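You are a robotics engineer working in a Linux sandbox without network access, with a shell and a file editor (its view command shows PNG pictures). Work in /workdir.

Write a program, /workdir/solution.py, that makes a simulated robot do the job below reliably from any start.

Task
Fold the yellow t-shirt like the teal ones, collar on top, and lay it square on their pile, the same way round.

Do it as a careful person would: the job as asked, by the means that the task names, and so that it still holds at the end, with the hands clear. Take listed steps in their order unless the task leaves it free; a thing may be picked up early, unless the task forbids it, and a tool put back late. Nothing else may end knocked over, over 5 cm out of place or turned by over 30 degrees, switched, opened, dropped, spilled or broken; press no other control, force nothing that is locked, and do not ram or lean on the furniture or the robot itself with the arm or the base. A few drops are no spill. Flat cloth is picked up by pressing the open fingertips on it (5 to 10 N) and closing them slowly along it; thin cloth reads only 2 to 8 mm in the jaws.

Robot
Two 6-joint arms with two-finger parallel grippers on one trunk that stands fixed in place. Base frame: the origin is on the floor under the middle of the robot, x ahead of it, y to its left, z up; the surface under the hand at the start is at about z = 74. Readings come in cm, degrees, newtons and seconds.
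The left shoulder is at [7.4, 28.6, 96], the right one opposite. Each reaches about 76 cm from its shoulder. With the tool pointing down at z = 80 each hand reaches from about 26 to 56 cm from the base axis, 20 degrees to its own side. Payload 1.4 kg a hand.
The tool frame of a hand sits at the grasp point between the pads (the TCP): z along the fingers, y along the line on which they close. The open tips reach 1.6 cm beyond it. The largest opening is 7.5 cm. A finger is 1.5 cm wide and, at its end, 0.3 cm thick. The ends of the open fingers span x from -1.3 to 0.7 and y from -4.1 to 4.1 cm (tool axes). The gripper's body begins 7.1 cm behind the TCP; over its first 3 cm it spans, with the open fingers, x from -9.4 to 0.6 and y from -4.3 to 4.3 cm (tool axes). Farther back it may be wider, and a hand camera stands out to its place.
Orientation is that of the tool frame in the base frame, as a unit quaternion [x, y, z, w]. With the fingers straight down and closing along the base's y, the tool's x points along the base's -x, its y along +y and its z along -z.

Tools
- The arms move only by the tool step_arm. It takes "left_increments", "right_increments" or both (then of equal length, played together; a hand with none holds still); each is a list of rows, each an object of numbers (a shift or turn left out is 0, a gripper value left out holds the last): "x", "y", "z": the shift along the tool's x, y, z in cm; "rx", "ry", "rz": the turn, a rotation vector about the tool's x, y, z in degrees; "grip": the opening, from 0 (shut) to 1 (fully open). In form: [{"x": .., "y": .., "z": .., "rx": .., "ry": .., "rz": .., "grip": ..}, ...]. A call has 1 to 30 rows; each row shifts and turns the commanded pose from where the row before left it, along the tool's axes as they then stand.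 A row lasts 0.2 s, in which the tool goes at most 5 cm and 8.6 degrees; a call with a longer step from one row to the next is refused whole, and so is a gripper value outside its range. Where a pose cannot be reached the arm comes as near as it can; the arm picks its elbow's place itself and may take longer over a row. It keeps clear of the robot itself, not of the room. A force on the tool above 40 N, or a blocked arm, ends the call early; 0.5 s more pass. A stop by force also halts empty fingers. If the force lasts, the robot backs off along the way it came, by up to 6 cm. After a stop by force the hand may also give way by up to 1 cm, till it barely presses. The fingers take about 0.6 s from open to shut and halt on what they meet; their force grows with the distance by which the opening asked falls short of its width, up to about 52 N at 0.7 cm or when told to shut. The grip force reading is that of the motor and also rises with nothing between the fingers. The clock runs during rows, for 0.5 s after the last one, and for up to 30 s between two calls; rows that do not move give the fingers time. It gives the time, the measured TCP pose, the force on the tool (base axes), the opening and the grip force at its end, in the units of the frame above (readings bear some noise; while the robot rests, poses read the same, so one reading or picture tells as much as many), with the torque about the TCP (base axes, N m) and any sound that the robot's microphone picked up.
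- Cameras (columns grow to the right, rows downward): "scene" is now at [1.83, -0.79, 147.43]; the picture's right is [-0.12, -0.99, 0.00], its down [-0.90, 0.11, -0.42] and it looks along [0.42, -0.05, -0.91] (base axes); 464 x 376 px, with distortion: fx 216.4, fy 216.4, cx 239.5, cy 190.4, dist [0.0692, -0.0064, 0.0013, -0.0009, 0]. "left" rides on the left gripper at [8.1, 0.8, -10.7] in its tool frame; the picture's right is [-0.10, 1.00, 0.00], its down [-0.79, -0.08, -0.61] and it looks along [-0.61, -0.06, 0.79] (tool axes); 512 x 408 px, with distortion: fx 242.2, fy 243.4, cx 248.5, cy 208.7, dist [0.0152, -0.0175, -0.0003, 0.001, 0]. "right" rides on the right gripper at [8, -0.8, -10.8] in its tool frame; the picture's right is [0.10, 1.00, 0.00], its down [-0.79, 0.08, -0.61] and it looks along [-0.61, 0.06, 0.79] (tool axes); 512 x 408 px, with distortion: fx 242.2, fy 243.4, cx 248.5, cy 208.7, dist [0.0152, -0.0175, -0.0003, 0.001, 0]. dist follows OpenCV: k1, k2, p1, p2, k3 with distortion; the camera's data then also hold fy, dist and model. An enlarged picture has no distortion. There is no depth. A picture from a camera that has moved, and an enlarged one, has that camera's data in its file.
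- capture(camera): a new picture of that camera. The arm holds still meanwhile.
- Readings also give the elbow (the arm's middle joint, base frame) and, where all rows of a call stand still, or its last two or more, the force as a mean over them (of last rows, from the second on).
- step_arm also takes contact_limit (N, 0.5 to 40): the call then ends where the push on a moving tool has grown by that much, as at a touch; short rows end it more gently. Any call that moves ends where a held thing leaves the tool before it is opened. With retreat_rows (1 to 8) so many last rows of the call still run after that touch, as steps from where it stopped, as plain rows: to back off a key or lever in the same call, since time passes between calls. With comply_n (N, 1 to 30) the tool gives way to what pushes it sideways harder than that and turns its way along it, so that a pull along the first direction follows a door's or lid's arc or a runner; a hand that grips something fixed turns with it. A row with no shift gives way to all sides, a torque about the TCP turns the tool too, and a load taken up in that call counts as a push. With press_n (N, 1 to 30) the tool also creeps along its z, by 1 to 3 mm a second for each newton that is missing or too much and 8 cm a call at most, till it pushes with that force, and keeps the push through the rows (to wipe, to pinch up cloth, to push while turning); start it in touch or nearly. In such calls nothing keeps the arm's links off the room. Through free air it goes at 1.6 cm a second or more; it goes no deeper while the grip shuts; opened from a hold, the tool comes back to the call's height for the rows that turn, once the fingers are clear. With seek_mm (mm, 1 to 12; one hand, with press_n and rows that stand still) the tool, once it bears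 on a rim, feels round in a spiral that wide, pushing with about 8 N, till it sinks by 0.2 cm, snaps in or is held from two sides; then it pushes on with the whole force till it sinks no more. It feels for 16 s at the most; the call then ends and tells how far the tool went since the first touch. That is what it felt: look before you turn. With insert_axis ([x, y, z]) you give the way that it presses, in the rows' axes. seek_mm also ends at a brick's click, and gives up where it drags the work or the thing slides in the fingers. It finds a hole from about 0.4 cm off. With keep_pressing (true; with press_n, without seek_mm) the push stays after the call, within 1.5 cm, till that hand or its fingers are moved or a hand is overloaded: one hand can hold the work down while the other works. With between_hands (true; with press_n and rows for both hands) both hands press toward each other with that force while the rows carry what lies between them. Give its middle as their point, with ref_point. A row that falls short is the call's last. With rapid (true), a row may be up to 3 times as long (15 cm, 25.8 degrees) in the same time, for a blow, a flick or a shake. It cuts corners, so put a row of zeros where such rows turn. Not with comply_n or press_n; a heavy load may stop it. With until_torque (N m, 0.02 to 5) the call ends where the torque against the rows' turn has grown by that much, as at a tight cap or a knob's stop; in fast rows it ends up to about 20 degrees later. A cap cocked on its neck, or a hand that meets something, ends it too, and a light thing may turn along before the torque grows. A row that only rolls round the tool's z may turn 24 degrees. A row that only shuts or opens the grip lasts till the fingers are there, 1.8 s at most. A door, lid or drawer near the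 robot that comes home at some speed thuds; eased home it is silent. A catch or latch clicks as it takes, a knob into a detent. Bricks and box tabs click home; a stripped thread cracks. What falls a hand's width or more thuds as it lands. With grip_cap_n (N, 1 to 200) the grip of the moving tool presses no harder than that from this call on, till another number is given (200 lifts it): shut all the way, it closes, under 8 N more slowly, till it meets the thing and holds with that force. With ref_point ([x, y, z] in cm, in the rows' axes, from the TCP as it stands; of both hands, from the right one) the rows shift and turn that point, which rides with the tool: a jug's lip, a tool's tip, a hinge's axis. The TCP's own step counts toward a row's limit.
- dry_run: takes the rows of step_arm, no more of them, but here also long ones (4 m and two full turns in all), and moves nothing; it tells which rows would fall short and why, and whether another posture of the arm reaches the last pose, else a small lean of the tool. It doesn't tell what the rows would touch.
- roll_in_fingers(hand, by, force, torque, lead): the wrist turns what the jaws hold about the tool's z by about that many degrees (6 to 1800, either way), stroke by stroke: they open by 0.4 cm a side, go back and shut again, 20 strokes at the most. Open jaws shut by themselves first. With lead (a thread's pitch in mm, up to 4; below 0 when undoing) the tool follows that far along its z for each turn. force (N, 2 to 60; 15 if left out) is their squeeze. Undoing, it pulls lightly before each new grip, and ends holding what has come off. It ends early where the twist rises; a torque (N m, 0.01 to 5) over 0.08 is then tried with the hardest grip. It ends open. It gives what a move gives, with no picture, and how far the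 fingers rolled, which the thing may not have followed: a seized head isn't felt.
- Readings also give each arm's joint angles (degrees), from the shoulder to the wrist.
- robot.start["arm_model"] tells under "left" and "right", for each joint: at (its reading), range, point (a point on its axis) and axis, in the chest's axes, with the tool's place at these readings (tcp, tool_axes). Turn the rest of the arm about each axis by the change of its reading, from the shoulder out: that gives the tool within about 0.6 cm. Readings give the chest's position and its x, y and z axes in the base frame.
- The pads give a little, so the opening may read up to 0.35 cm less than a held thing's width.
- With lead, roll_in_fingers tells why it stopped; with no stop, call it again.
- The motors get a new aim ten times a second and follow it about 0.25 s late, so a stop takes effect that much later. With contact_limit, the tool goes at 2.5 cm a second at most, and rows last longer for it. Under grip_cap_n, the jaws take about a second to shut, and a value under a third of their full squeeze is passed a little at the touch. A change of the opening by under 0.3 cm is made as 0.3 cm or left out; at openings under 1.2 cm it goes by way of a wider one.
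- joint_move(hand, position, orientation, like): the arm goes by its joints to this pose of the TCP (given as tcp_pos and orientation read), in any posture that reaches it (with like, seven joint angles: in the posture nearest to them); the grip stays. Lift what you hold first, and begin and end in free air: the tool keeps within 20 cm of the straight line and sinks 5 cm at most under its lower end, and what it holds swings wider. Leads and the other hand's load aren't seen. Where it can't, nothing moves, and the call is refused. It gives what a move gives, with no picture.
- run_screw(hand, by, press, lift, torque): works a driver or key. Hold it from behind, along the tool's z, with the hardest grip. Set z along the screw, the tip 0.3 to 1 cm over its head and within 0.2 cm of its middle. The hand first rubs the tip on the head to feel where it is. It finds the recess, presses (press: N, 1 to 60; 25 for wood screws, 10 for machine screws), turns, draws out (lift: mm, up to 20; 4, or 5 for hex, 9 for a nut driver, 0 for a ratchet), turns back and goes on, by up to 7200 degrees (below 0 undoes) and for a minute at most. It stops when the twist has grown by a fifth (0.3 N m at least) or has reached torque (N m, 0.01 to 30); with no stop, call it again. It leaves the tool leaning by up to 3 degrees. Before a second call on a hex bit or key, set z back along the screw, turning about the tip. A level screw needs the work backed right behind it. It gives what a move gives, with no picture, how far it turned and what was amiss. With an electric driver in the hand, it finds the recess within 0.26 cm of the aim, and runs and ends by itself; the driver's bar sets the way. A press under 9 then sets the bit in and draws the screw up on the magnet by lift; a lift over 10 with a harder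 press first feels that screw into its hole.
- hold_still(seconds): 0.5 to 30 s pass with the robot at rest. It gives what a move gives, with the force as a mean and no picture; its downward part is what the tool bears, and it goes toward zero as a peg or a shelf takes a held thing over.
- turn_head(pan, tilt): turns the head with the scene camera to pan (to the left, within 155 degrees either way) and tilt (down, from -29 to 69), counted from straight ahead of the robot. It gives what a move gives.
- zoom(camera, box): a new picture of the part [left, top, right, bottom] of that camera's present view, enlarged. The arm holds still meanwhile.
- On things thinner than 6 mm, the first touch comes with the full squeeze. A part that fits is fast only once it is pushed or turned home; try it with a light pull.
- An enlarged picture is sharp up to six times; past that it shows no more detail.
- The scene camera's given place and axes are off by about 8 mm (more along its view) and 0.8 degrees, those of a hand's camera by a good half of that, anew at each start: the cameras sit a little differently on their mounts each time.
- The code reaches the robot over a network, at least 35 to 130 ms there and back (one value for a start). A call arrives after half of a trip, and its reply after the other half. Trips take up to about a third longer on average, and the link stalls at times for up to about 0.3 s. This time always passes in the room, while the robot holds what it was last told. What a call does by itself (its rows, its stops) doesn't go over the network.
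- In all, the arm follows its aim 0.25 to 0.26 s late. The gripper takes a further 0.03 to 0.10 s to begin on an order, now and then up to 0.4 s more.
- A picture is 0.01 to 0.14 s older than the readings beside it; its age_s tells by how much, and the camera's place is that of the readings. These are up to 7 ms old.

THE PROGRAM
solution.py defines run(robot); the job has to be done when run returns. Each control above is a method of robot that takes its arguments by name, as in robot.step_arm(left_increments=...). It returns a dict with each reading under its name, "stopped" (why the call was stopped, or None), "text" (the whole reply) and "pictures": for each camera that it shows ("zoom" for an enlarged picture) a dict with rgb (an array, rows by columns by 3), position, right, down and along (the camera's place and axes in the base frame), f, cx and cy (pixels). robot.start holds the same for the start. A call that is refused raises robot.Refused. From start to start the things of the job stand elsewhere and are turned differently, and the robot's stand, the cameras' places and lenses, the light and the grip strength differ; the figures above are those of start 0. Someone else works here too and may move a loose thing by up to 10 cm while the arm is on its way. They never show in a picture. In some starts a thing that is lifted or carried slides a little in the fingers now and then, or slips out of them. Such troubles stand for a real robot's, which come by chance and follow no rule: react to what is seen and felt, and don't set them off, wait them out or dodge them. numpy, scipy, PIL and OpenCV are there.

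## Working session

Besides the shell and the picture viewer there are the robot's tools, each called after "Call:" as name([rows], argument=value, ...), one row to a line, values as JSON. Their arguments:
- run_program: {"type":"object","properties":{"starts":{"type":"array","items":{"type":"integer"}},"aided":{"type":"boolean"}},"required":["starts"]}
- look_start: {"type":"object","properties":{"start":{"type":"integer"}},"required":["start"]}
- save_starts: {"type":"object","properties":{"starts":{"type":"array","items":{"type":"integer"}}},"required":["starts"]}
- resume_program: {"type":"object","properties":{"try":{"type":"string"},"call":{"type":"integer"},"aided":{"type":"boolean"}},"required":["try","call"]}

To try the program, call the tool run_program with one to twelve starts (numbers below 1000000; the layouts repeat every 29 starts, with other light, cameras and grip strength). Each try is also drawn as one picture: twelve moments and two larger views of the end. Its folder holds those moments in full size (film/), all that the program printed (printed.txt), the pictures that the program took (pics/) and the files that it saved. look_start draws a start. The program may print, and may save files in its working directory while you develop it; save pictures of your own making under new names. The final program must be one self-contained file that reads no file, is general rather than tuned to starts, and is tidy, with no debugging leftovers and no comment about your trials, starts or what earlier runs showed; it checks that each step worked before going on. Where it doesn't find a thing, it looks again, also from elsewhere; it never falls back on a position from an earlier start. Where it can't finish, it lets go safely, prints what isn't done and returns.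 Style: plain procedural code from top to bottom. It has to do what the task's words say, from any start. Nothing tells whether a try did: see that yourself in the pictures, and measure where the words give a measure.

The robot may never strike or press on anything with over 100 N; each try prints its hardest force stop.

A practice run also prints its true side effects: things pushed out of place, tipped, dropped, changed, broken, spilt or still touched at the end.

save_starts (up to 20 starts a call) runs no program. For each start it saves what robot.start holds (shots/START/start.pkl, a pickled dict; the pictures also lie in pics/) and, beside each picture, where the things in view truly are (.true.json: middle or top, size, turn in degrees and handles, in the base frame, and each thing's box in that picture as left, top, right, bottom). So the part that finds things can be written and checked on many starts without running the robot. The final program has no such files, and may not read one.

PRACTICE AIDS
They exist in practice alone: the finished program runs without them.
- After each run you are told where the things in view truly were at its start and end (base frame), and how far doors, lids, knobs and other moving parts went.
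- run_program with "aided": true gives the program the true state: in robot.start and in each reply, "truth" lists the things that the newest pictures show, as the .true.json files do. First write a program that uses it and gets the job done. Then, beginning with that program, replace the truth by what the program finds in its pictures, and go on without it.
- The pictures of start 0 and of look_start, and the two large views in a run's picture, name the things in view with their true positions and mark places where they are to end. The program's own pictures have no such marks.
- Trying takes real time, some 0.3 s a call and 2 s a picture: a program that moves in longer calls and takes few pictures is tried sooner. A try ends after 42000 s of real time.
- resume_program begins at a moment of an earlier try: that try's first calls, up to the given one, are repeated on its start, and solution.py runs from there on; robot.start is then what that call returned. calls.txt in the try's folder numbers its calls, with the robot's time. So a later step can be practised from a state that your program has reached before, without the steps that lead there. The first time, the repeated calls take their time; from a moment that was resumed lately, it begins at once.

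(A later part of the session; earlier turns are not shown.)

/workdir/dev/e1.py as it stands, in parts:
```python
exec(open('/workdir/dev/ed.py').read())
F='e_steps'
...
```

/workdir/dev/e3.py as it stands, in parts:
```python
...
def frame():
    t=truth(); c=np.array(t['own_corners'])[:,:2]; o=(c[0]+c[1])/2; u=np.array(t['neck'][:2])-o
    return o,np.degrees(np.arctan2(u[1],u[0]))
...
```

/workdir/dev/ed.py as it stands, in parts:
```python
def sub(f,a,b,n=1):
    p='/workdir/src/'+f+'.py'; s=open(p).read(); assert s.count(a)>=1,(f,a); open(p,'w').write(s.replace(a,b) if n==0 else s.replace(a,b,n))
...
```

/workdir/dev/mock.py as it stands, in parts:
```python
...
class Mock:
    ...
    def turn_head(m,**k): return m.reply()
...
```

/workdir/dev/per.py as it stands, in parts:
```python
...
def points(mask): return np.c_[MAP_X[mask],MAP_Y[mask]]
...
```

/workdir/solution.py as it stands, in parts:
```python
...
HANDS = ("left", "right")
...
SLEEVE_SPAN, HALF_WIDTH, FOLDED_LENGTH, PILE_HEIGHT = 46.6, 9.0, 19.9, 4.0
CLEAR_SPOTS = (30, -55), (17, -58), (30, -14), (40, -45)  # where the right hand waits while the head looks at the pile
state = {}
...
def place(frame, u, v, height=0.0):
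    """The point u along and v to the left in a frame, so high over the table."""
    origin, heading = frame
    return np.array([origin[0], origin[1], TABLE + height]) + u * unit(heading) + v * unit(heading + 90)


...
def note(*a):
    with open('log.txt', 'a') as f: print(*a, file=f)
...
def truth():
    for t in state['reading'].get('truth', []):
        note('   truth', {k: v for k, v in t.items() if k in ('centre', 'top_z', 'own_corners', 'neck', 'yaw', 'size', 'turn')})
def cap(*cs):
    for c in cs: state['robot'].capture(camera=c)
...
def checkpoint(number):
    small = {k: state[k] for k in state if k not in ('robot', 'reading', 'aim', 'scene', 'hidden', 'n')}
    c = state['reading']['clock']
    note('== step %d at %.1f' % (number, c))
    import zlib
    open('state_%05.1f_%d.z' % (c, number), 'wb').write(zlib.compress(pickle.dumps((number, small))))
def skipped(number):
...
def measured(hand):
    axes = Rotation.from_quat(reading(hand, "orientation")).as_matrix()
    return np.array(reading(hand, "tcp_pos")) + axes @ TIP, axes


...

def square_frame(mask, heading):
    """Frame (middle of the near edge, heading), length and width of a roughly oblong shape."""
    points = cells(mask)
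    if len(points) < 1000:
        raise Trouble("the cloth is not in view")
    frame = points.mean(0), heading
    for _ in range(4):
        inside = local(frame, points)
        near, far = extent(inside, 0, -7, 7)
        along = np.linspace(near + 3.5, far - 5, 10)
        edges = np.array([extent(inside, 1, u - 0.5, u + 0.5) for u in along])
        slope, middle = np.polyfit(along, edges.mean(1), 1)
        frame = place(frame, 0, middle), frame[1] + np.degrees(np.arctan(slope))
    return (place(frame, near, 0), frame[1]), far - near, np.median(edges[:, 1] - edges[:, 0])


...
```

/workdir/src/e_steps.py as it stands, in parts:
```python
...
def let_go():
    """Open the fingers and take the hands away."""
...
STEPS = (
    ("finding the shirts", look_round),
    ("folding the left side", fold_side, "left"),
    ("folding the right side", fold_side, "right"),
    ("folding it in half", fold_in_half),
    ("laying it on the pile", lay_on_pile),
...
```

```bash
cd /workdir && cat src/e_steps.py
```

```text
# -------------------------------------------------------------- side folds


def square_up(mask, frame, corners):
    """Slide the shirt to the middle, hem toward the robot; tells whether it had to be moved."""
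    def goal():
        return clear_of_pile((ahead_of_robot(44), 0.0), corners - [20, 0], 5.5, 4)

    centre = place(frame, 20, 0)
    shift = goal()[0] - centre
    if abs(shift[0]) + abs(frame[1]) / 3 < 3 and abs(shift[1]) < 2.5:
        return False
    u, spots = 20 + 8 * shift[0] / max(np.linalg.norm(shift), 3), {}
    for hand in HANDS:
        v, yaw = min(12 * SIDE[hand], corners[:, 1].max() - 2.5), frame[1] - 15 * SIDE[hand]
        spots[hand] = place(frame, u, v, 0.2), tool(yaw, 15, yaw)
    press_on(mask, spots, 3.0, 6)
    slide(HANDS, (centre, frame[1]), goal())
    return True


def take_sleeve_across(hand, mask, frame):
    """Take a cuff across the back, which folds that whole side over with it.

    The cuff rises toward the hem, which lifts the hem's corner, and then pulls that corner over."""
    side, inside = SIDE[hand], local(frame, cells(mask)) * [1, SIDE[hand]]

    def pose(u, v, height, yaw, lean, toward):
        return place(frame, u, side * v, height), tool(frame[1] + side * yaw, lean, frame[1] + side * toward)

    other, own = extent(inside, 1, 26, 30)
    second = other > -11.5
    fold = HALF_WIDTH + second * 0.6 * (other + HALF_WIDTH)
    flare = second * np.clip(other - extent(inside, 1, 1, 5)[0] + 0.3, -1, 1)
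    point, axes = pose(28, 22.5, 0.2, 32, 6, 32) if own > 21 else pose(27, own, 0.2, 5, 6, 5)
    inward = -side * axes[:, 1]
    edge = edge_near(mask, point, inward)
    pinch(mask, {hand: (edge, inward, axes)}, 3.2, 2.3)

    u, v = local(frame, edge + 2.3 * inward) * [1, side]
    goal = on_readings({hand: pose(u + 0.7 + 0.6 * flare, 2 * fold + 2.2 - v, 2.7, 19, 32, -8)})
    (start, first), (end, last), path = state["aim"][hand], goal[hand], []
    for t in fractions(14):
        across, arch = 0.35 * t + 0.65 * (1 - np.cos(np.pi * t)) / 2, 0.41 * np.linalg.norm(end - start)
        tip = start + (end - start) * [across, across, t**3] + arch * np.sin(np.pi * t) * UP
        tip += np.interp(t, [0, 0.15, 0.45, 0.78, 1], [0, -1.5, -2.2, 0.3, 0]) * unit(frame[1])
        path.append(within_reach(hand, tip, blend(first, last, t)))
    carry({hand: path})
    truth()  #DBG
    stroke_off(goal, unit(frame[1] - 90 * side), 2.3, ((0, 0), (0.3, 0), (1.1, -0.3), (2.2, -0.5), (3.2, -0.4), (3.8, 1), (3.8, 4), (3, 7)))


def fold_side(hand):
    mask = find("yellow")
    before, after = (outline(SPREAD, *[HALF_WIDTH] * (HANDS.index(hand) + done)) for done in (0, 1))
    frame, seen, excess = fit_outline(mask, after, (-15, 15))
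    note("   after seen %.2f excess %.1f" % (seen, excess)); truth()  #DBG
    if seen > 0.45 and excess < 2.5:
        note("   widths", [extent(local(frame, cells(mask)), 1, u - 1, u + 1).round(1) for u in (3, 12, 20, 34)])  #DBG
        return True
    frame, seen, excess = fit_outline(mask, before, range(-90, 91, 45))
    if seen < 0.5 or excess > 4:
        raise Trouble("the shirt does not lie flat")
    frame = fit_outline(mask, outline(SPREAD), [frame[1]], frame[0])[0]
    note("   before", frame[0].round(1), "%.1f seen %.2f excess %.1f" % (frame[1], seen, excess))  #DBG
    if not square_up(mask, frame, before):
        take_sleeve_across(hand, mask, frame)
    park()
    return False


# --------------------------------------------------------------- cross fold


def turn_round(mask):
    """Turn the strip a quarter turn further toward collar first; tells whether it had to be moved."""
    strip = outline(SPREAD, HALF_WIDTH, HALF_WIDTH)
    frame, seen, excess = fit_outline(mask, strip, state["heading"] + np.array([-40, 0, 40]))
    note("   strip", frame[0].round(1), "%.1f seen %.2f excess %.1f" % (frame[1], seen, excess)); truth()  #DBG
    if seen < 0.4 or excess > 6:
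        raise Trouble("the folded sides have come undone")
    centre, heading = place(frame, 19.5, 0), frame[1]
    first = heading > -58
    goal = clear_of_pile((ahead_of_robot(44), -90.0) if first else (ahead_of_robot(46), -180.0), [(0, 0)], 24, 7)
    if abs(heading + 180) < 12 and np.linalg.norm(goal[0] - centre) < 4:
        return False
    v, yaws = (5.7, (0, 90)) if first else (-5.7, (90, 180))
    spots = {hand: (place((centre, heading), -7.5 * SIDE[hand], v * SIDE[hand], 0.2), tool(yaw, 15, yaw))
             for hand, yaw in zip(HANDS, max(heading, -180) + np.array(yaws))}
    press_on(mask, spots, 1.5, 5, height=0.5)
    state["heading"] = (heading + goal[1]) / 2
    slide(HANDS, (centre, heading), goal)
    return True


def lay_collar_on_hem(mask):
    """Take the strip by its shoulders, draw it toward the robot and lay the collar on the hem."""
    frame, length, width = square_frame(mask, 0)
    note("   half", frame[0].round(1), "%.1f length %.1f width %.1f" % (frame[1], length, width)); truth()  #DBG
    heading, inside, grips = frame[1], local(frame, cells(mask)), {}

    def axes(hand, lean, apart):
        # The closer the fingertips, the further the wrists lean away from each other.
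        yaw, apart = heading - 90 * SIDE[hand], apart - (state["offset"]["left"] - state["offset"]["right"])[1]
        return leaning(lean, heading + 180) @ tool(yaw, np.interp(apart, [10, 14], [31, 20.5]), yaw)

    def stop(u, v, height, lean):
        apart = across["left"] - across["right"]
        return on_readings({hand: (place(frame, u, v + across[hand], height), axes(hand, lean, apart)) for hand in HANDS})

    shoulders = extent(inside, 1, 3, 6)
    span = max(np.ptp(shoulders) - 3.9, 12)
    for hand in HANDS:
        v = shoulders.mean() + span / 2 * SIDE[hand]
        u = extent(inside, 0, v, v + 0.8 * SIDE[hand])[0]
        grips[hand] = place(frame, u, v, 0.2), unit(heading), axes(hand, -7, span)
    pinch(mask, grips, 4.4, 3.3, height=0.5)
    across = {hand: local(frame, tip_on_map(hand))[1] + 0.8 * SIDE[hand] for hand in HANDS}
    back = (ahead_of_robot(20.5) - frame[0])[0]
    carry(route([stop(3, 0, 4, 0), stop(0, 0, 12, -8), stop(back, 0, 15.5, -20)], step=3))

    lying = local(frame, cells(footprint(zoom_on(place(frame, 15, 0), 20), "yellow", [0.6])))
    hem = extent(lying, 0, -6, 6)[1]
    aside = np.clip(extent(lying, 1, hem - 5, hem - 1.5).mean() - shoulders.mean() + 0.5, -3, 3)
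    note("   hem %.1f aside %.1f" % (hem, aside), extent(lying, 1, hem - 5, hem - 1.5), shoulders); truth(); cap(*HANDS)  #DBG
    end = stop(hem - 1.3, aside, 2.8, 32)
    # The way is low enough that the sleeves cannot swing open, and high enough not to drag the lower half.
    way = (22, 14, -5), (16, 10.3, 12), (6.5, 10.3, 25), (2.9, 7, 30)
    carry(route([*(stop(hem - short, aside * min(1, 6 / short), height, lean) for short, height, lean in way), end], step=3.5))
    zoom_on(place(frame, 12, 0), 16); cap(*HANDS)  #DBG
    stroke_off(end, unit(heading), 2.5, ((0.1, 0), (0.3, 0), (1, -0.1), (2, -0.3), (3, -0.3), (3.5, 1.2), (3.5, 4), (2.5, 7)))


def fold_in_half():
    mask = find("yellow")
    if max(cv2.minAreaRect(cells(mask).astype("f4"))[1]) < FOLDED_LENGTH + 4:
        return True
    if not turn_round(mask):
        lay_collar_on_hem(mask)
    park()
    return False


# ------------------------------------------------------------ onto the pile

# Where the hand halts to look: how far to the left of the pile's middle and how high, how far
# behind it and how high the shirt's edge should trail, and the twist for each degree that this is turned.
# Lower, the shirt would drag the top of the pile along; higher, its upper half would slump.
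HALTS = (12, 8.5, 11.3, 1.2, 1.3), (4.5, 11.8, 11.0, 2.0, 1.0), (-1.5, 12.9, 13.4, 4.2, 1.0)
PATS = (7, 6.5), (-2.5, -6.8), (4.5, -6.8)


def find_packet(floor):
    """Footprint and frame of the folded shirt, whose outline is learnt when it is first seen."""
    mask = find("yellow", (floor + 0.5, floor + (2.5 if floor else 1.5)))
    if "packet" not in state:
        frame, length, width = square_frame(mask, 0)
        note("   packet length %.1f width %.1f" % (length, width))  #DBG
        rim = cv2.convexHull(local(frame, cells(mask)).astype("f4"))[:, 0]
        state.update(packet=rim - [length / 2, 0], heading=frame[1])
    frame, seen, excess = fit_outline(mask, state["packet"], state["heading"] + np.array([-15, 15]))
    note("   packet", frame[0].round(1), "%.1f seen %.2f excess %.1f" % (frame[1], seen, excess)); truth()  #DBG
    if seen < 0.4 or excess > 3.5:
        raise Trouble("the folded shirt has lost its shape")
    state["heading"] = frame[1]
    return mask, frame


def line_up(mask, frame, target):
    """Slide the folded shirt to the left of the pile, in line with it; tells whether it had to be moved."""
    u, v = local(target, frame[0])
    slack = 1 + 0.7 * state["slides"]
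    if abs(u) < 1.3 * slack and 23 < v < 28 and abs(frame[1] - target[1]) < 6 * slack:
        return False
    goal = place(target, 0, 25), target[1]
    yaw = heading_of(goal[0] - SHOULDER["right"]) + frame[1] - goal[1]
    lean = np.interp(frame[0][0], [24, 32, 44, 60], [-18, 0, 0, 25])
    press_on(mask, {"right": (place(frame, -0.3, 0, 0.9), tool(yaw, lean, yaw))}, FULL_OPENING, 4, height=1.0)
    state["heading"] = (frame[1] + goal[1]) / 2
    slide(["right"], frame, goal, 6 if state["slides"] else 3)
    state["slides"] += 1
    return True


def trailing_edge(target, height):
    """Where the middle of the drawn shirt's left edge lies in the pile's frame, and how it is turned."""
    points = local(target, cells(footprint(zoom_on(place(target, 0, 8), 22), "yellow", [height])))
    left = extent(points, 1, -12, 12)[1]
    near, far = extent(points, 0, left - 7, left)
    along = np.linspace(near + 2.5, far - 4, 10)
    slope, middle = np.polyfit(along, [extent(points, 1, u - 0.5, u + 0.5)[1] for u in along], 1)
    note("   trailing v %.1f turn %.1f near %.1f far %.1f" % (middle, np.degrees(np.arctan(slope)), near, far)); truth()  #DBG
    return far - max(far - near, FOLDED_LENGTH - 1) / 2, middle, np.degrees(np.arctan(slope))


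def draw_onto_pile(mask, frame, floor):
    """Draw the folded shirt by the middle of its right edge up onto the pile; a twist of the hand steers it."""
    target, twist = state["target"], 0.0
    pitch = np.clip(2 * (target[0][0] - 35), -15, 20)
    along = np.interp(pitch, [-12, 20], [-0.4, 1.6])

    def axes(heading, lean):
        return leaning(lean, heading + 90) @ tool(heading, pitch, heading)

    def stop(u, v, height, lean):
        tip = place(target, u, v, height) - state["offset"]["right"]
        poses = [(tip, axes(target[1] + twist, angle)) for angle in range(lean, -40, -1)]
        return {"right": next((pose for pose in poses if in_reach("right", pose)), poses[-1])}

    inward = unit(frame[1] + 90)
    edge = edge_near(mask, place(frame, 0.9 + 0.03 * pitch, -HALF_WIDTH, floor + 0.2), inward)
    pinch(mask, {"right": (edge, inward, axes(frame[1], 12))}, 4.6, 3.6, height=floor + 1)
    if not floor and was_moved(zoom_on(target[0], 22), "teal", state["pile"], 2.5):
        raise Trouble("the pile was moved")

    u, v = local(target, tip_on_map("right"))
    stops, surplus, state["drawn"] = [stop(u, v - 2, floor + 3, 25)], [], True
    for v, height, span, edge_height, gain in [halt for halt in HALTS if halt[0] < v + 3] or HALTS[-1:]:
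        v -= np.mean(surplus or 0)
        carry(route([*stops, stop(along, v, height, 30)], step=2.3))
        ahead, left, skew = trailing_edge(target, edge_height)
        stops, twist = [], np.clip(twist - gain * skew, -30, 30)
        along += 0.3 * np.clip(0.9 - ahead - 0.18 * skew, -2, 2)
        surplus.append(np.clip(left - v - span, -1.2, 2))

    # The shirt comes down taut, like a lid that is hinged on the pile's left edge.
    v = -6.7 - np.mean(surplus)
    way = (3.2, 12.7, 28), (1.3, 10, 20), (0, PILE_HEIGHT + 2.3, 3)
    arc = [stop(along, v + short, height, lean) for short, height, lean in way]
    note("   twist %.1f v %.1f along %.1f" % (twist, v, along), *np.round(surplus, 1)); cap("right")  #DBG
    carry(route(arc, step=1.5))
    zoom_on(target[0], 18); cap("right"); truth()  #DBG
    stroke_off(arc[-1], unit(target[1] + twist - 90), 4.6, ((0.8, 0), (1.8, 0), (2.3, 0.1), (2.8, 0.6), (3.2, 2), (3.2, 5)))


def pat_flat(frame):
    """Pat down the edges of the shirt on the pile, where the fingers have puffed them up."""
    stops, yaw = [], heading_of(frame[0] - SHOULDER["right"])
    for u, v in PATS:
        spot = place(frame, u, v, PILE_HEIGHT + 7)
        above = on_readings({"right": (spot, tool(yaw, np.interp(spot[0], [23, 32], [-24, 0]), yaw))})
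        stops += [shifted(above, -depth * UP) for depth in (0, 3, 4.6, 4.6, 0)]
    play(route(stops, 1.5, step=3.2))
    for dv in (-2, 2): play(route([{'right': within_reach('right', place(frame, -4, dv, 22), tool(frame[1]))}], 7.5)); state['robot'].zoom(camera='right', box=[70, 0, 430, 290])  #DBG


def lay_on_pile():
    if state["drawn"]:
        park(right=state["clear"])
        mask, frame = find_packet(PILE_HEIGHT)
        (u, v), skew = local(state["target"], frame[0]), frame[1] - state["target"][1]
        note("   laid %.1f %.1f %.1f" % (u, v, skew), square_frame(mask, frame[1])[1:])  #DBG
        if v < 2:
            if abs(u) > 2.5 or v < -3 or abs(skew) > 15:
                raise Trouble("the shirt does not lie square on the pile")
            if state["patted"]:
                return True
            state["patted"] = True
            pat_flat(state["target"])
            return False
        if v < 13:
            draw_onto_pile(mask, frame, PILE_HEIGHT)
            return False
    pile = find_pile()
    clear_of_stand = np.interp(pile[0][0], [27.5, 30], [0.7, 0])
    state.update(target=(place(pile, clear_of_stand, 0), pile[1]), drawn=False)
    park(right=CLEAR_SPOTS[0])
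    mask, frame = find_packet(0)
    if not line_up(mask, frame, state["target"]):
        draw_onto_pile(mask, frame, 0)
    return False


# --------------------------------------------------------------------- job


def look_round():
    """Find the pile and the shirt, and set the map's scale by the span of the sleeves."""
    find_pile()
    park()
    mask = find("yellow")
    frame, seen, _ = fit_outline(mask, outline(SPREAD), range(-90, 91, 45))
    shortfall = SLEEVE_SPAN / np.ptp(extent(local(frame, cells(mask)), 1, 29, 31)) - 1
    note("   shortfall %.3f seen %.2f" % (shortfall, seen))  #DBG
    if seen > 0.6 and abs(shortfall) < 0.06:
        state["head_error"] = shortfall * (state["scene"]["position"][2] - TABLE)
    return True


def let_go():
    """Open the fingers and take the hands away."""
    for _ in range(3):
        state["reading"] = state["robot"].hold_still(seconds=0.5)
        state["aim"] = {hand: measured(hand) for hand in HANDS}
        try:
            play(route([shifted(aims(), 0.8 * UP)], 3.5, step=0.3))
            park()
            return
        except (Trouble, state["robot"].Refused) as trouble:
            print(f"While letting go: {trouble}")


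# Each step looks first. It returns True if it sees its work done, and else does the next part of it.
STEPS = (
    ("finding the shirts", look_round),
    ("folding the left side", fold_side, "left"),
    ("folding the right side", fold_side, "right"),
    ("folding it in half", fold_in_half),
    ("laying it on the pile", lay_on_pile),
)


def run(robot):
    state.update(robot=robot, heading=0.0, head_error=0.0, clear=CLEAR_SPOTS[0], slides=0, drawn=False, patted=False)
    state.update(mounts={hand: [] for hand in HANDS}, offset={hand: np.zeros(3) for hand in HANDS})
    state["reading"] = robot.turn_head(pan=-15, tilt=65)
    state["aim"] = {hand: measured(hand) for hand in HANDS}
    for number, (name, step, *arguments) in enumerate(STEPS):
        if skipped(number): continue  #DBG
        for _ in range(10):
            try:
                checkpoint(number)  #DBG
                if step(*arguments):
                    break
            except (Trouble, robot.Refused) as trouble:
                print(f"While {name}: {trouble}")
                note("TROUBLE", name, trouble); cap("scene", *HANDS)  #DBG
                let_go()
        else:
            print("Not done:", ", ".join(name for name, *_ in STEPS[number:]))
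            return
```

```bash
cd /workdir && cp src/e_steps.py old/e_steps_v8.py && cp src/c_see.py old/c_see_v8.py && cat dev/ed.py && cat dev/m.py && cat dev/mock.py | head -60 && ls runs | tail -15
```

```text
def sub(f,a,b,n=1):
    p='/workdir/src/'+f+'.py'; s=open(p).read(); assert s.count(a)>=1,(f,a); open(p,'w').write(s.replace(a,b) if n==0 else s.replace(a,b,n))
def func(f,name,new):
    import re
    p='/workdir/src/'+f+'.py'; s=open(p).read(); a=s.index('def '+name+'('); m=re.search(r'\n\n\n(?=\S)',s[a:]); b=a+m.start() if m else len(s.rstrip())
    open(p,'w').write(s[:a]+new.strip('\n')+s[b:])
# measure the end: m.py run:x,y,yaw (true top teal at the end) ...
exec(open('/workdir/dev/h.py').read())
def fixed(pic,e):
    R=turn(e[3:]); return {**pic,'position':pic['position']+e[:3],**{k:R@pic[k] for k in ('right','down','along')}}
def rim(pic,col):
    m=colours(pic); lab,n=ndimage.label(ndimage.binary_opening(m[col],iterations=2)); c=ndimage.binary_fill_holes(lab==1+np.argmax(np.bincount(lab.ravel())[1:]))
    ok=ndimage.binary_dilation(ndimage.binary_opening(m['pale']|(m['teal'] if col=='yellow' else False),iterations=2),iterations=5)
    return np.argwhere(c&~ndimage.binary_erosion(c,border_value=1)&ok)[:,::-1].astype(float),c
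def calibrate(d):
    s=int(d.split('start')[-1])%29; tj=json.load(open(f'shots/{s}/pics/000_scene.true.json')); tj=tj if isinstance(tj,list) else tj.get('things',tj)
    if sum('size' in t for t in tj)<2:
        for s2 in (s,s+29,s+58):
            for c in ('scene','right'):
                f=f'shots/{s2}/pics/000_{c}.true.json'
                if os.path.exists(f):
                    t2=json.load(open(f)); t2=t2 if isinstance(t2,list) else t2.get('things',t2)
                    if sum('size' in t for t in t2)==2: tj=[t for t in tj if 'size' not in t]+[t for t in t2 if 'size' in t]
    fr=shot(s)[1]; zs=[load(p) for p in sorted(glob.glob(d+'/pics/*zoom.png'))[:5]]
    mid=lambda p,c: colours(p)[c][p['rgb'].shape[0]//2,p['rgb'].shape[1]//2]
    py=[p for p in zs if mid(p,'yellow')][0]; pt=max([p for p in zs if mid(p,'teal')],key=lambda p: colours(p)['teal'].sum()/p['f']**2)
    sets=[(py,rim(py,'yellow')[0][::8],[np.array([place(fr,u,v,.2) for u,v in outline(SPREAD)])]),
          (pt,rim(pt,'teal')[0][::8],[np.array([place((t['centre'],t['yaw']+90),u,v,t['centre'][2]-74+h) for u,v in outline(FOLDED)*1.035+[.15,0]]) for t in tj if 'size' in t for h in (-.5,.4)])]
    def res(e):
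        r=[]
        for pic,px,polys in sets:
            P=[project(fixed(pic,e),q).astype('f4') for q in polys]; k=85/pic['f']
            r+=[max(cv2.pointPolygonTest(q,tuple(x),True) for q in P)*k/.3 for x in px]
        r=np.array(r); return np.r_[.5*np.sign(r)*np.sqrt(np.log1p((r/S)**2))*S,e/[.8,.8,1.6,.8,.8,.8]]
    e=np.zeros(6)
    for S in (8,2,1): e=optimize.least_squares(lambda x:res(x-1),e+1,diff_step=2e-2,max_nfev=15).x-1
    return e
if __name__=='__main__':
  ims=[]
  for a in sys.argv[1:]:
    a=a.split(':'); d=sorted(glob.glob('runs/*'+a[0]))[-1]; x,y,w=map(float,a[1].split(',')); fr=(np.array([x,y,74]),w+90)
    e=calibrate(sorted(glob.glob('runs/*'+a[2]))[-1] if len(a)>2 else d); pic=fixed(load(sorted(glob.glob(d+'/pics/*zoom.png'))[-1]),e)
    s=16; U,V=np.meshgrid(15-np.arange(30*s)/s,15-np.arange(30*s)/s,indexing='ij')
    def view(z,img):
        uv=project(pic,fr[0]+U[...,None]*unit(fr[1])+V[...,None]*unit(fr[1]+90)+z*UP).astype('f4'); return cv2.remap(img,uv[...,0],uv[...,1],cv2.INTER_LINEAR)
    c=rim(pic,'yellow')[1].astype('f4'); m=(view(4.7,c)>.5)&(view(5.5,c)>.5); im=view(5.2,pic['rgb'])
    u,v=U[m],V[m]; ul,vl=np.percentile(u,[.1,99.9]),np.percentile(v,[.1,99.9])
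    rows=[(V[i][m[i]].min(),V[i][m[i]].max()) for i in range(len(m)) if m[i].sum()>8*s]; cols=[(U[:,j][m[:,j]].min(),U[:,j][m[:,j]].max()) for j in range(len(m)) if m[:,j].sum()>8*s]
    vm,um=np.median(rows,0),np.median(cols,0); r=cv2.minAreaRect(np.c_[u,v].astype('f4')); ang=(r[2]+45)%90-45
    print(d[5:],'cam',e.round(1),'\n   outer u %.1f..%.1f (%.1f) v %.1f..%.1f (%.1f) | median u %.1f..%.1f (%.1f) v %.1f..%.1f (%.1f) | turn %.0f fill %.2f'%(*ul,np.ptp(ul),*vl,np.ptp(vl),*um,np.ptp(um),*vm,np.ptp(vm),ang,m.sum()/s/s/np.prod(r[1])))
    cv2.rectangle(im,(int(6*s),int(5.05*s)),(int(24*s),int(24.95*s)),(0,0,255),1); im[m&~ndimage.binary_erosion(m)]=(255,0,0)
    cv2.putText(im,d[5:],(2,12),0,.45,(255,0,0)); ims.append(im)
  n=min(4,len(ims))
  while len(ims)%n: ims.append(ims[0]*0)
  cv2.imwrite('pics/a.png',np.vstack([np.hstack(ims[i:i+n]) for i in range(0,len(ims),n)])[...,::-1])
import sys,os,json,pickle,importlib,time
sys.path.insert(0,'/workdir'); os.makedirs('/tmp/mock',exist_ok=True); os.chdir('/tmp/mock')
import numpy as np, cv2
import solution as S
from solution import Rotation,unit,place,local,turn,TIP,HANDS,heading_of
def shot(s):
    st=pickle.load(open(f'/workdir/shots/{s}/start.pkl','rb'))
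    tj=json.load(open(f'/workdir/shots/{s}/pics/000_scene.true.json')); tj=tj if isinstance(tj,list) else tj.get('things',tj)
    pile=[(np.array(t['centre']),t['yaw']+90) for t in tj if 'size' in t and t['centre'][2]>76]
    y=[t for t in tj if 'neck' in t][0]; o=np.mean(y['own_corners'][:2],0)
    return st,(o,heading_of(np.array(y['neck'])-o)),pile[0] if pile else shot(s+29)[2]
class Mock:
    class Refused(Exception): pass
    def __init__(m,s):
        m.start,m.frame,m.pile=shot(s); m.stage=0; m.clock=0; m.warn={}
        m.p={h:np.array(m.start[h+'_tcp_pos']) for h in HANDS}; m.R={h:Rotation.from_quat(m.start[h+'_orientation']).as_matrix() for h in HANDS}
        m.gap={h:7.5 for h in HANDS}; m.held=False; m.scene=m.start['pictures']['scene']; m.poly=S.outline(S.SPREAD); m.z=(.3,.4)
        m.cam={h:{k:m.R[h].T@(np.array(m.start['pictures'][h][k])-(m.p[h] if k=='position' else 0)) for k in('position','right','down','along')} for h in HANDS}
    def tip(m,h): return m.p[h]+m.R[h]@TIP
    def reply(m):
        r=dict(clock=m.clock,stopped=None,text='clock')
        for h in HANDS: r.update({h+'_tcp_pos':list(m.p[h]),h+'_orientation':list(Rotation.from_matrix(m.R[h]).as_quat()),h+'_wrist_force':[0,0,0],h+'_finger_gap':max(m.gap[h],.3),h+'_finger_force':0})
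        return r
    def turn_head(m,**k): return m.reply()
    def hold_still(m,**k): return m.reply()
    def dry_run(m,**k): return dict(text='ok')
    def step_arm(m,left_increments=None,right_increments=None,**k):
        rows={h:r for h,r in zip(HANDS,(left_increments,right_increments)) if r}; n={len(r) for r in rows.values()}; assert len(n)==1 and max(n)<=30
        who=[f.f_code.co_name for f in(sys._getframe(2),sys._getframe(3))]
        h0=list(rows)[0]; t0,R0=m.tip(h0),m.R[h0]; m.clock+=.6+.2*max(n)
        for h,rs in rows.items():
            for r in rs:
                d=np.array([r.get(a,0) for a in'xyz']); w=np.array([r.get('r'+a,0) for a in'xyz'])
                assert np.linalg.norm(d)<5 and np.linalg.norm(w)<8.6,(who,d,w)
                m.p[h]=m.p[h]+m.R[h]@d; m.R[h]=m.R[h]@turn(w); m.gap[h]=r.get('grip',m.gap[h]/7.5)*7.5
                j,sl=S.joints(h,(m.tip(h),m.R[h]))
                if sl<.2 or abs(j[5])>118 or abs(j[3])>88 or j[2]>175: m.warn[(*who,h,'reach')]=(j.round(),round(sl,1))
                c=m.p[h]+m.R[h]@m.cam[h]['position']
                if c[0]<18.6 and c[2]<90 and abs(c[1])<46: m.warn[(*who,h,'plate')]=c.round(1)
        if 'press_n' in k and m.gap[h0]>1:
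            Q=m.R[h0]@R0.T; a=heading_of(Q[:,0]); m.frame=(m.tip(h0)+turn([0,0,a])@(m.frame[0]-t0),m.frame[1]+a)
        elif 'press_n' in k: m.held=True; m.grab=local(m.frame,m.tip(h0))
        elif m.held:
            if m.stage==2 and len(m.poly)>4:
                m.frame=(place(m.frame,38,0),m.frame[1]+180); m.poly=np.array([(-5,9),(19,9),(19,-9),(-5,-9)])
            if m.stage==3 and m.gap[h0]<1:
                m.frame=(place((m.tip(h0),m.frame[1]),*-m.grab),m.frame[1]); m.z=(4.5,5.5)
            if m.gap[h0]>1:
                m.held=False; m.stage+=1
                if m.stage==1: m.poly=S.outline(S.SPREAD,9)
                if m.stage==2: m.poly=S.outline(S.SPREAD,9,9)
                if m.stage==3: m.poly=S.outline(S.FOLDED); m.frame=(place(m.frame,10,0),m.frame[1]); m.z=(.5,1.5)
        return m.reply()
    def draw(m,p,plate=True):
        p=dict(p); im=np.full(p['rgb'].shape,(220,195,165),'u1')
        for fr,poly,zs,col in((m.pile,S.outline(S.FOLDED),(1.5,3),(70,120,120)),(m.frame,m.poly,m.z,(190,130,40)),(([0,0],0),np.array([(5,55),(19.5,55),(19.5,-55),(5,-55)]),(0,)*plate,(50,50,50))):
            poly=np.vstack([np.linspace(a,b,8) for a,b in zip(poly,np.roll(poly,-1,0))])
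            for z in zs: cv2.fillPoly(im,[(S.project(p,[place(fr,u,v,z) for u,v in poly])*16).clip(-1e6,1e6).astype('i4')],col,shift=4)
        p['rgb']=im; return p
    def capture(m,camera):
048_start254
048_start256
048_start258
049_start166
049_start170
049_start175
049_start187
049_start232
049_start235
049_start237
049_start244
049_start247
049_start250
049_start254
049_start256
```

```bash
cd /workdir && cat > /tmp/t.py <<'EOF'
exec(open('/workdir/dev/ed.py').read())
sub('e_steps','0.3 * np.clip(0.9 - ahead','0.3 * np.clip(0.5 - ahead')
sub('e_steps','along = np.interp(pitch, [-12, 20], [-0.4, 1.6])','along = np.interp(pitch, [-12, 20], [-0.5, 1.4])')
sub('e_steps','way = (3.2, 12.7, 28), (1.3, 10, 20), (0, PILE_HEIGHT + 2.3, 3)','way = (3.2, 12.7, 23), (1.3, 10, 14), (0, PILE_HEIGHT + 2.3, 3)')
sub('e_steps','''    frame, length, width = square_frame(mask, 0)
    note("   half", frame[0].round(1), "%.1f length %.1f width %.1f" % (frame[1], length, width)); truth()  #DBG''','''    frame, _ = square_frame(mask)
    note("   half", frame[0].round(1), "%.1f length %.1f" % (frame[1], _)); truth()  #DBG''')
sub('e_steps','''        frame, length, width = square_frame(mask, 0)
        note("   packet length %.1f width %.1f" % (length, width))  #DBG''','''        frame, length = square_frame(mask)
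        note("   packet length %.1f" % length)  #DBG''')
sub('e_steps',''', square_frame(mask, frame[1])[1:])  #DBG''',''')  #DBG''')
sub('c_see','def square_frame(mask, heading):','def square_frame(mask):')
sub('c_see','"""Frame (middle of the near edge, heading), length and width of a roughly oblong shape."""','"""Frame (middle of the near edge, heading) and length of an oblong shape that points roughly ahead."""')
sub('c_see','frame = points.mean(0), heading','frame = points.mean(0), 0.0')
sub('c_see','return (place(frame, near, 0), frame[1]), far - near, np.median(edges[:, 1] - edges[:, 0])','return (place(frame, near, 0), frame[1]), far - near')
s=open('/workdir/src/e_steps.py').read(); a=s.index('def run(robot):')
s=s[:a]+'''def complete(name, step, *arguments):
    """Repeat a step until it sees its work done; tells whether it got there."""
    troubles = 0
    for _ in range(10):
        try:
            checkpoint([s[0] for s in STEPS].index(name))  #DBG
            if step(*arguments):
                return True
        except (Trouble, state["robot"].Refused) as trouble:
            print(f"While {name}: {trouble}")
            note("TROUBLE", name, trouble); cap("scene", *HANDS)  #DBG
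            let_go()
            troubles += 1
            if troubles == 5:
                break
    return False


def run(robot):
    state.update(robot=robot, heading=0.0, head_error=0.0, clear=CLEAR_SPOTS[0], slides=0, drawn=False, patted=False)
    state.update(mounts={hand: [] for hand in HANDS}, offset={hand: np.zeros(3) for hand in HANDS})
    state["reading"] = robot.turn_head(pan=-15, tilt=65)
    state["aim"] = {hand: measured(hand) for hand in HANDS}
    for number, step in enumerate(STEPS):
        if skipped(number): continue  #DBG
        if not complete(*step):
            print("Not done:", ", ".join(name for name, *_ in STEPS[number:]))
            return
'''
open('/workdir/src/e_steps.py','w').write(s)
EOF
python3 /tmp/t.py
cat > mkfinal.sh <<'EOF'
cd /workdir; python3 - <<'P'
import re
s='\n\n\n'.join(''.join(l for l in open(f'src/{f}.py') if '#DBG' not in l).strip('\n') for f in ('a_base','b_move','c_see','d_hand','e_steps'))+'\n'
open('solution.py','w').write(s)
P
python3 -m py_compile solution.py
EOF
sh mkfinal.sh; wc solution.py; python3 -m pyflakes solution.py 2>&1 | head; grep -n "DBG\|note(\|truth\|cap(" solution.py; sed -n 60,100p dev/mock.py
```

```text
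  866  5312 40188 solution.py
python3.13: No module named pyflakes
    def capture(m,camera):
        if camera=='scene': return dict(pictures=dict(scene=m.draw(m.scene)))
        p=dict(m.start['pictures'][camera]); p.update({k:m.R[camera]@v+(m.p[camera] if k=='position' else 0) for k,v in m.cam[camera].items()})
        p['rgb']=np.full(p['rgb'].shape,200,'u1'); return dict(pictures={camera:p})
    def zoom(m,camera,box):
        p={k:v for k,v in m.scene.items() if k not in('dist','fy')}; k=464/max(box[2]-box[0],box[3]-box[1])
        p.update(f=p['f']*k,cx=(p['cx']-box[0])*k,cy=(p['cy']-box[1])*k,rgb=np.zeros((int((box[3]-box[1])*k),int((box[2]-box[0])*k),3),'u1'))
        return dict(pictures=dict(zoom=m.draw(p)))
if hasattr(S,'note'):
    S.note=(print if '-v' in sys.argv else lambda *a:None); S.keep=lambda *a,**k:None; S.cap=lambda *a:None
for s in [int(a) for a in sys.argv[1:] if a!='-v'] or range(29):
    m=Mock(s); S.state.clear(); t=time.process_time(); S.run(m)
    print(s,'stage',m.stage,'clock %.0f cpu %.1f'%(m.clock,time.process_time()-t),local(m.pile,m.frame[0]).round(1),round(m.frame[1]-m.pile[1],1),m.warn or '')
```

```bash
cd /workdir && timeout 550 python3 dev/mock.py 0 8 16 26 27 28 10 14 2>&1 | tail -20
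```

```text
0 stage 4 clock 130 cpu 10.8 [-0.5 -3.1] -0.2 
8 stage 4 clock 133 cpu 11.2 [-0.4 -3. ] -0.5 
While laying it on the pile: the shirt does not lie square on the pile
While laying it on the pile: the shirt does not lie square on the pile
While laying it on the pile: the shirt does not lie square on the pile
While laying it on the pile: the shirt does not lie square on the pile
While laying it on the pile: the shirt does not lie square on the pile
Not done: laying it on the pile
16 stage 4 clock 149 cpu 12.5 [-0.3 -3.2] -1.4 
26 stage 4 clock 132 cpu 10.0 [ 0.3 -3.1] -1.2 
27 stage 4 clock 121 cpu 9.8 [ 0.4 -2.4] 1.1 
While laying it on the pile: the shirt does not lie square on the pile
While laying it on the pile: the shirt does not lie square on the pile
While laying it on the pile: the shirt does not lie square on the pile
While laying it on the pile: the shirt does not lie square on the pile
While laying it on the pile: the shirt does not lie square on the pile
Not done: laying it on the pile
28 stage 4 clock 145 cpu 13.2 [-0.5 -3.1] -1.0 
10 stage 4 clock 129 cpu 11.4 [ 0.2 -2.6] 0.2 
14 stage 4 clock 131 cpu 11.5 [ 0.  -2.5] 0.1 
```

Call:
run_program(starts=[261,262,264,267,269,271,274,277,282,287,288,289])

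```text
start 261: the program ran to its end; ended at 157 s after 122 calls; force stops 0; side effects: none; picture: runs/050_start261/film.png
truly, at the start (base frame, cm): yellow t-shirt middle [38.7, -2.0, 74.2], its own corners (two of the hem, then the upper outer ends) [[19.0, -18.1, 74.2], [17.4, 11.9, 74.2], [47.5, 21.5, 74.3], [50.0, -24.4, 74.3]], the middle of its top edge [56.7, -1.0, 74.2], 100% lying open; folded teal t-shirt middle [31.7, -46.2, 77.0], turned -122.0 degrees; folded teal t-shirt middle [30.9, -45.1, 75.0], turned -125.0 degrees
truly, at the end (base frame, cm): yellow t-shirt middle [30.9, -45.4, 79.3], its own corners (two of the hem, then the upper outer ends) [[40.1, -44.3, 78.7], [33.3, -52.4, 78.8], [35.3, -44.7, 79.2], [35.0, -49.2, 78.5]], the middle of its top edge [38.6, -50.9, 78.2], 29% lying open; folded teal t-shirt middle [31.7, -46.2, 77.0], turned -122.0 degrees; folded teal t-shirt middle [30.9, -45.1, 75.0], turned -125.0 degrees

start 262: the program ran to its end; ended at 144 s after 122 calls; force stops 0; side effects: none; picture: runs/050_start262/film.png
truly, at the start (base frame, cm): yellow t-shirt middle [50.5, 0.8, 74.2], its own corners (two of the hem, then the upper outer ends) [[27.2, -9.6, 74.2], [33.7, 19.9, 74.2], [65.3, 21.1, 74.3], [55.4, -23.9, 74.3]], the middle of its top edge [68.1, -3.1, 74.2], 100% lying open; folded teal t-shirt middle [42.3, -39.5, 77.0], turned -100.0 degrees; folded teal t-shirt middle [41.6, -39.0, 75.0], turned -102.0 degrees
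truly, at the end (base frame, cm): yellow t-shirt middle [41.0, -38.2, 79.4], its own corners (two of the hem, then the upper outer ends) [[50.9, -36.8, 78.7], [46.4, -45.9, 78.6], [44.8, -36.2, 79.2], [42.4, -40.6, 78.9]], the middle of its top edge [49.6, -40.6, 78.9], 27% lying open; folded teal t-shirt middle [42.3, -39.5, 77.0], turned -100.0 degrees; folded teal t-shirt middle [41.6, -39.0, 75.0], turned -102.0 degrees

start 264: the program ran to its end; ended at 144 s after 122 calls; force stops 0; side effects: none; picture: runs/050_start264/film.png
truly, at the start (base frame, cm): yellow t-shirt middle [41.1, 6.2, 74.2], its own corners (two of the hem, then the upper outer ends) [[19.5, -7.3, 74.2], [21.8, 22.8, 74.2], [52.9, 28.5, 74.3], [49.5, -17.5, 74.3]], the middle of its top edge [59.0, 4.9, 74.2], 100% lying open; folded teal t-shirt middle [33.9, -37.9, 77.0], turned -111.0 degrees; folded teal t-shirt middle [33.1, -37.3, 75.0], turned -114.0 degrees
truly, at the end (base frame, cm): yellow t-shirt middle [32.6, -36.5, 79.6], its own corners (two of the hem, then the upper outer ends) [[40.8, -34.7, 78.6], [36.7, -44.6, 79.4], [36.0, -40.8, 78.6], [35.1, -33.2, 79.5]], the middle of its top edge [40.8, -41.3, 78.2], 29% lying open; folded teal t-shirt middle [33.9, -37.9, 77.0], turned -111.0 degrees; folded teal t-shirt middle [33.1, -37.3, 75.0], turned -114.0 degrees

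start 267: the program ran to its end; ended at 148 s after 122 calls; force stops 0; side effects: none; picture: runs/050_start267/film.png
truly, at the start (base frame, cm): yellow t-shirt middle [50.0, -5.0, 74.2], its own corners (two of the hem, then the upper outer ends) [[27.2, -16.3, 74.2], [32.3, 13.3, 74.2], [63.9, 16.0, 74.3], [56.0, -29.4, 74.3]], the middle of its top edge [67.7, -8.1, 74.2], 100% lying open; folded teal t-shirt middle [44.4, -46.3, 77.0], turned -61.0 degrees; folded teal t-shirt middle [43.5, -46.2, 75.0], turned -63.0 degrees
truly, at the end (base frame, cm): yellow t-shirt middle [44.1, -46.1, 79.4], its own corners (two of the hem, then the upper outer ends) [[48.9, -37.4, 78.9], [52.6, -49.7, 78.6], [46.2, -41.8, 79.0], [46.1, -46.1, 78.5]], the middle of its top edge [53.0, -41.9, 78.2], 29% lying open; folded teal t-shirt middle [44.4, -46.4, 77.0], turned -61.0 degrees; folded teal t-shirt middle [43.5, -46.2, 75.0], turned -63.0 degrees

start 269: the program ran to its end; ended at 154 s after 122 calls; force stops 0; side effects: none; picture: runs/050_start269/film.png
truly, at the start (base frame, cm): yellow t-shirt middle [52.4, 12.9, 74.2], its own corners (two of the hem, then the upper outer ends) [[30.2, 0.4, 74.2], [33.8, 30.3, 74.2], [65.1, 34.6, 74.3], [59.7, -11.1, 74.3]], the middle of its top edge [70.3, 10.8, 74.2], 100% lying open; folded teal t-shirt middle [46.3, -34.0, 77.0], turned -105.0 degrees; folded teal t-shirt middle [45.5, -33.4, 75.0], turned -108.0 degrees
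truly, at the end (base frame, cm): yellow t-shirt middle [45.3, -33.4, 79.5], its own corners (two of the hem, then the upper outer ends) [[54.1, -30.4, 78.7], [49.1, -41.3, 78.6], [50.1, -31.4, 79.2], [46.3, -34.6, 78.6]], the middle of its top edge [54.9, -36.2, 78.2], 28% lying open; folded teal t-shirt middle [46.3, -34.0, 77.0], turned -105.0 degrees; folded teal t-shirt middle [45.5, -33.4, 75.0], turned -108.0 degrees

start 271: the program ran to its end; ended at 137 s after 112 calls; force stops 0; side effects: none; picture: runs/050_start271/film.png
truly, at the start (base frame, cm): yellow t-shirt middle [42.3, -2.4, 74.2], its own corners (two of the hem, then the upper outer ends) [[20.9, -16.3, 74.2], [22.7, 13.8, 74.2], [53.7, 20.0, 74.3], [51.0, -26.0, 74.3]], the middle of its top edge [60.3, -3.5, 74.2], 100% lying open; folded teal t-shirt middle [26.2, -49.6, 77.0], turned -89.0 degrees; folded teal t-shirt middle [25.7, -49.1, 75.0], turned -92.0 degrees
truly, at the end (base frame, cm): yellow t-shirt middle [26.1, -51.1, 79.2], its own corners (two of the hem, then the upper outer ends) [[34.6, -44.5, 79.0], [31.8, -58.8, 78.3], [29.6, -47.6, 79.0], [28.9, -52.5, 78.6]], the middle of its top edge [35.7, -53.7, 78.2], 30% lying open; folded teal t-shirt middle [26.2, -49.6, 77.0], turned -89.0 degrees; folded teal t-shirt middle [25.7, -49.1, 75.0], turned -92.0 degrees

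start 274: the program ran to its end; ended at 146 s after 123 calls; force stops 0; side effects: none; picture: runs/050_start274/film.png
truly, at the start (base frame, cm): yellow t-shirt middle [39.5, -7.4, 74.2], its own corners (two of the hem, then the upper outer ends) [[17.9, -20.8, 74.2], [20.2, 9.2, 74.2], [51.3, 14.8, 74.3], [47.8, -31.1, 74.3]], the middle of its top edge [57.4, -8.7, 74.2], 100% lying open; folded teal t-shirt middle [38.1, -48.0, 77.0], turned -60.0 degrees; folded teal t-shirt middle [37.2, -47.9, 75.0], turned -63.0 degrees
truly, at the end (base frame, cm): yellow t-shirt middle [37.0, -47.7, 79.4], its own corners (two of the hem, then the upper outer ends) [[40.8, -40.3, 78.7], [45.1, -49.7, 78.9], [39.0, -43.9, 79.4], [36.9, -42.8, 78.9]], the middle of its top edge [45.9, -43.2, 78.2], 29% lying open; folded teal t-shirt middle [38.1, -48.0, 77.0], turned -60.0 degrees; folded teal t-shirt middle [37.2, -47.9, 75.0], turned -63.0 degrees

start 277: the program ran to its end; ended at 154 s after 125 calls; force stops 0; side effects: none; picture: runs/050_start277/film.png
truly, at the start (base frame, cm): yellow t-shirt middle [46.6, 10.5, 74.2], its own corners (two of the hem, then the upper outer ends) [[22.5, 2.7, 74.2], [31.9, 31.3, 74.2], [63.5, 29.2, 74.3], [49.0, -14.5, 74.3]], the middle of its top edge [63.8, 4.9, 74.2], 100% lying open; folded teal t-shirt middle [44.7, -32.7, 77.0], turned -126.0 degrees; folded teal t-shirt middle [43.9, -31.6, 75.0], turned -129.0 degrees
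truly, at the end (base frame, cm): yellow t-shirt middle [43.1, -31.9, 79.4], its own corners (two of the hem, then the upper outer ends) [[52.6, -31.8, 78.6], [44.9, -41.2, 78.7], [46.5, -28.9, 80.0], [47.6, -34.4, 78.5]], the middle of its top edge [49.9, -38.8, 78.2], 29% lying open; folded teal t-shirt middle [44.7, -32.7, 77.0], turned -126.0 degrees; folded teal t-shirt middle [43.9, -31.6, 75.0], turned -129.0 degrees

start 282: the program ran to its end; ended at 146 s after 123 calls; force stops 0; side effects: none; picture: runs/050_start282/film.png
truly, at the start (base frame, cm): yellow t-shirt middle [39.1, -7.9, 74.2], its own corners (two of the hem, then the upper outer ends) [[19.3, -23.9, 74.2], [17.9, 6.2, 74.2], [48.1, 15.6, 74.3], [50.2, -30.4, 74.3]], the middle of its top edge [57.1, -7.1, 74.2], 100% lying open; folded teal t-shirt middle [28.8, -51.5, 77.0], turned -85.0 degrees; folded teal t-shirt middle [28.2, -51.0, 75.0], turned -88.0 degrees
truly, at the end (base frame, cm): yellow t-shirt middle [28.4, -51.8, 79.3], its own corners (two of the hem, then the upper outer ends) [[35.7, -46.3, 78.8], [34.3, -57.9, 78.6], [32.6, -48.3, 79.4], [31.2, -52.0, 79.2]], the middle of its top edge [38.1, -52.7, 78.2], 30% lying open; folded teal t-shirt middle [28.8, -52.4, 77.0], turned -86.0 degrees; folded teal t-shirt middle [28.2, -51.1, 75.0], turned -88.0 degrees

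start 287: the program ran to its end; ended at 152 s after 122 calls; force stops 0; side effects: none; picture: runs/050_start287/film.png
truly, at the start (base frame, cm): yellow t-shirt middle [40.6, 8.9, 74.2], its own corners (two of the hem, then the upper outer ends) [[23.8, -10.2, 74.2], [17.3, 19.2, 74.2], [45.5, 33.5, 74.3], [55.4, -11.4, 74.3]], the middle of its top edge [58.2, 12.8, 74.2], 100% lying open; folded teal t-shirt middle [26.3, -28.8, 77.0], turned -87.0 degrees; folded teal t-shirt middle [25.7, -28.4, 75.0], turned -90.0 degrees
truly, at the end (base frame, cm): yellow t-shirt middle [26.0, -29.7, 79.4], its own corners (two of the hem, then the upper outer ends) [[33.4, -24.6, 78.8], [33.5, -34.9, 78.8], [27.6, -26.8, 79.0], [30.0, -31.7, 79.0]], the middle of its top edge [35.7, -30.7, 78.2], 29% lying open; folded teal t-shirt middle [26.3, -28.8, 77.0], turned -87.0 degrees; folded teal t-shirt middle [25.7, -28.4, 75.0], turned -90.0 degrees

start 288: the program ran to its end; ended at 139 s after 111 calls; force stops 0; side effects: none; picture: runs/050_start288/film.png
truly, at the start (base frame, cm): yellow t-shirt middle [43.2, 0.5, 74.2], its own corners (two of the hem, then the upper outer ends) [[22.8, -14.8, 74.2], [22.5, 15.3, 74.2], [53.1, 23.6, 74.3], [53.5, -22.4, 74.3]], the middle of its top edge [61.2, 0.7, 74.2], 100% lying open; folded teal t-shirt middle [40.6, -44.7, 77.0], turned -52.0 degrees; folded teal t-shirt middle [39.6, -45.3, 75.0], turned -55.0 degrees
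truly, at the end (base frame, cm): yellow t-shirt middle [39.8, -44.8, 79.3], its own corners (two of the hem, then the upper outer ends) [[42.5, -35.2, 78.6], [49.0, -46.1, 78.6], [41.4, -40.5, 79.5], [37.2, -37.6, 79.5]], the middle of its top edge [47.9, -39.6, 78.2], 30% lying open; folded teal t-shirt middle [40.6, -44.7, 77.0], turned -52.0 degrees; folded teal t-shirt middle [39.6, -45.3, 75.0], turned -55.0 degrees

start 289: the program ran to its end; ended at 153 s after 122 calls; force stops 0; side effects: none; picture: runs/050_start289/film.png
truly, at the start (base frame, cm): yellow t-shirt middle [40.1, 0.4, 74.2], its own corners (two of the hem, then the upper outer ends) [[17.6, -11.5, 74.2], [22.0, 18.3, 74.2], [53.4, 21.7, 74.3], [46.7, -23.8, 74.3]], the middle of its top edge [57.9, -2.2, 74.2], 100% lying open; folded teal t-shirt middle [30.4, -46.1, 77.0], turned -116.0 degrees; folded teal t-shirt middle [29.6, -45.5, 75.0], turned -119.0 degrees
truly, at the end (base frame, cm): yellow t-shirt middle [29.4, -45.8, 79.3], its own corners (two of the hem, then the upper outer ends) [[39.0, -45.0, 78.7], [31.1, -54.2, 78.6], [35.4, -45.1, 79.7], [30.5, -47.5, 79.2]], the middle of its top edge [38.3, -50.1, 78.2], 30% lying open; folded teal t-shirt middle [29.8, -47.3, 77.0], turned -116.0 degrees; folded teal t-shirt middle [29.5, -45.5, 75.0], turned -119.0 degrees
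```

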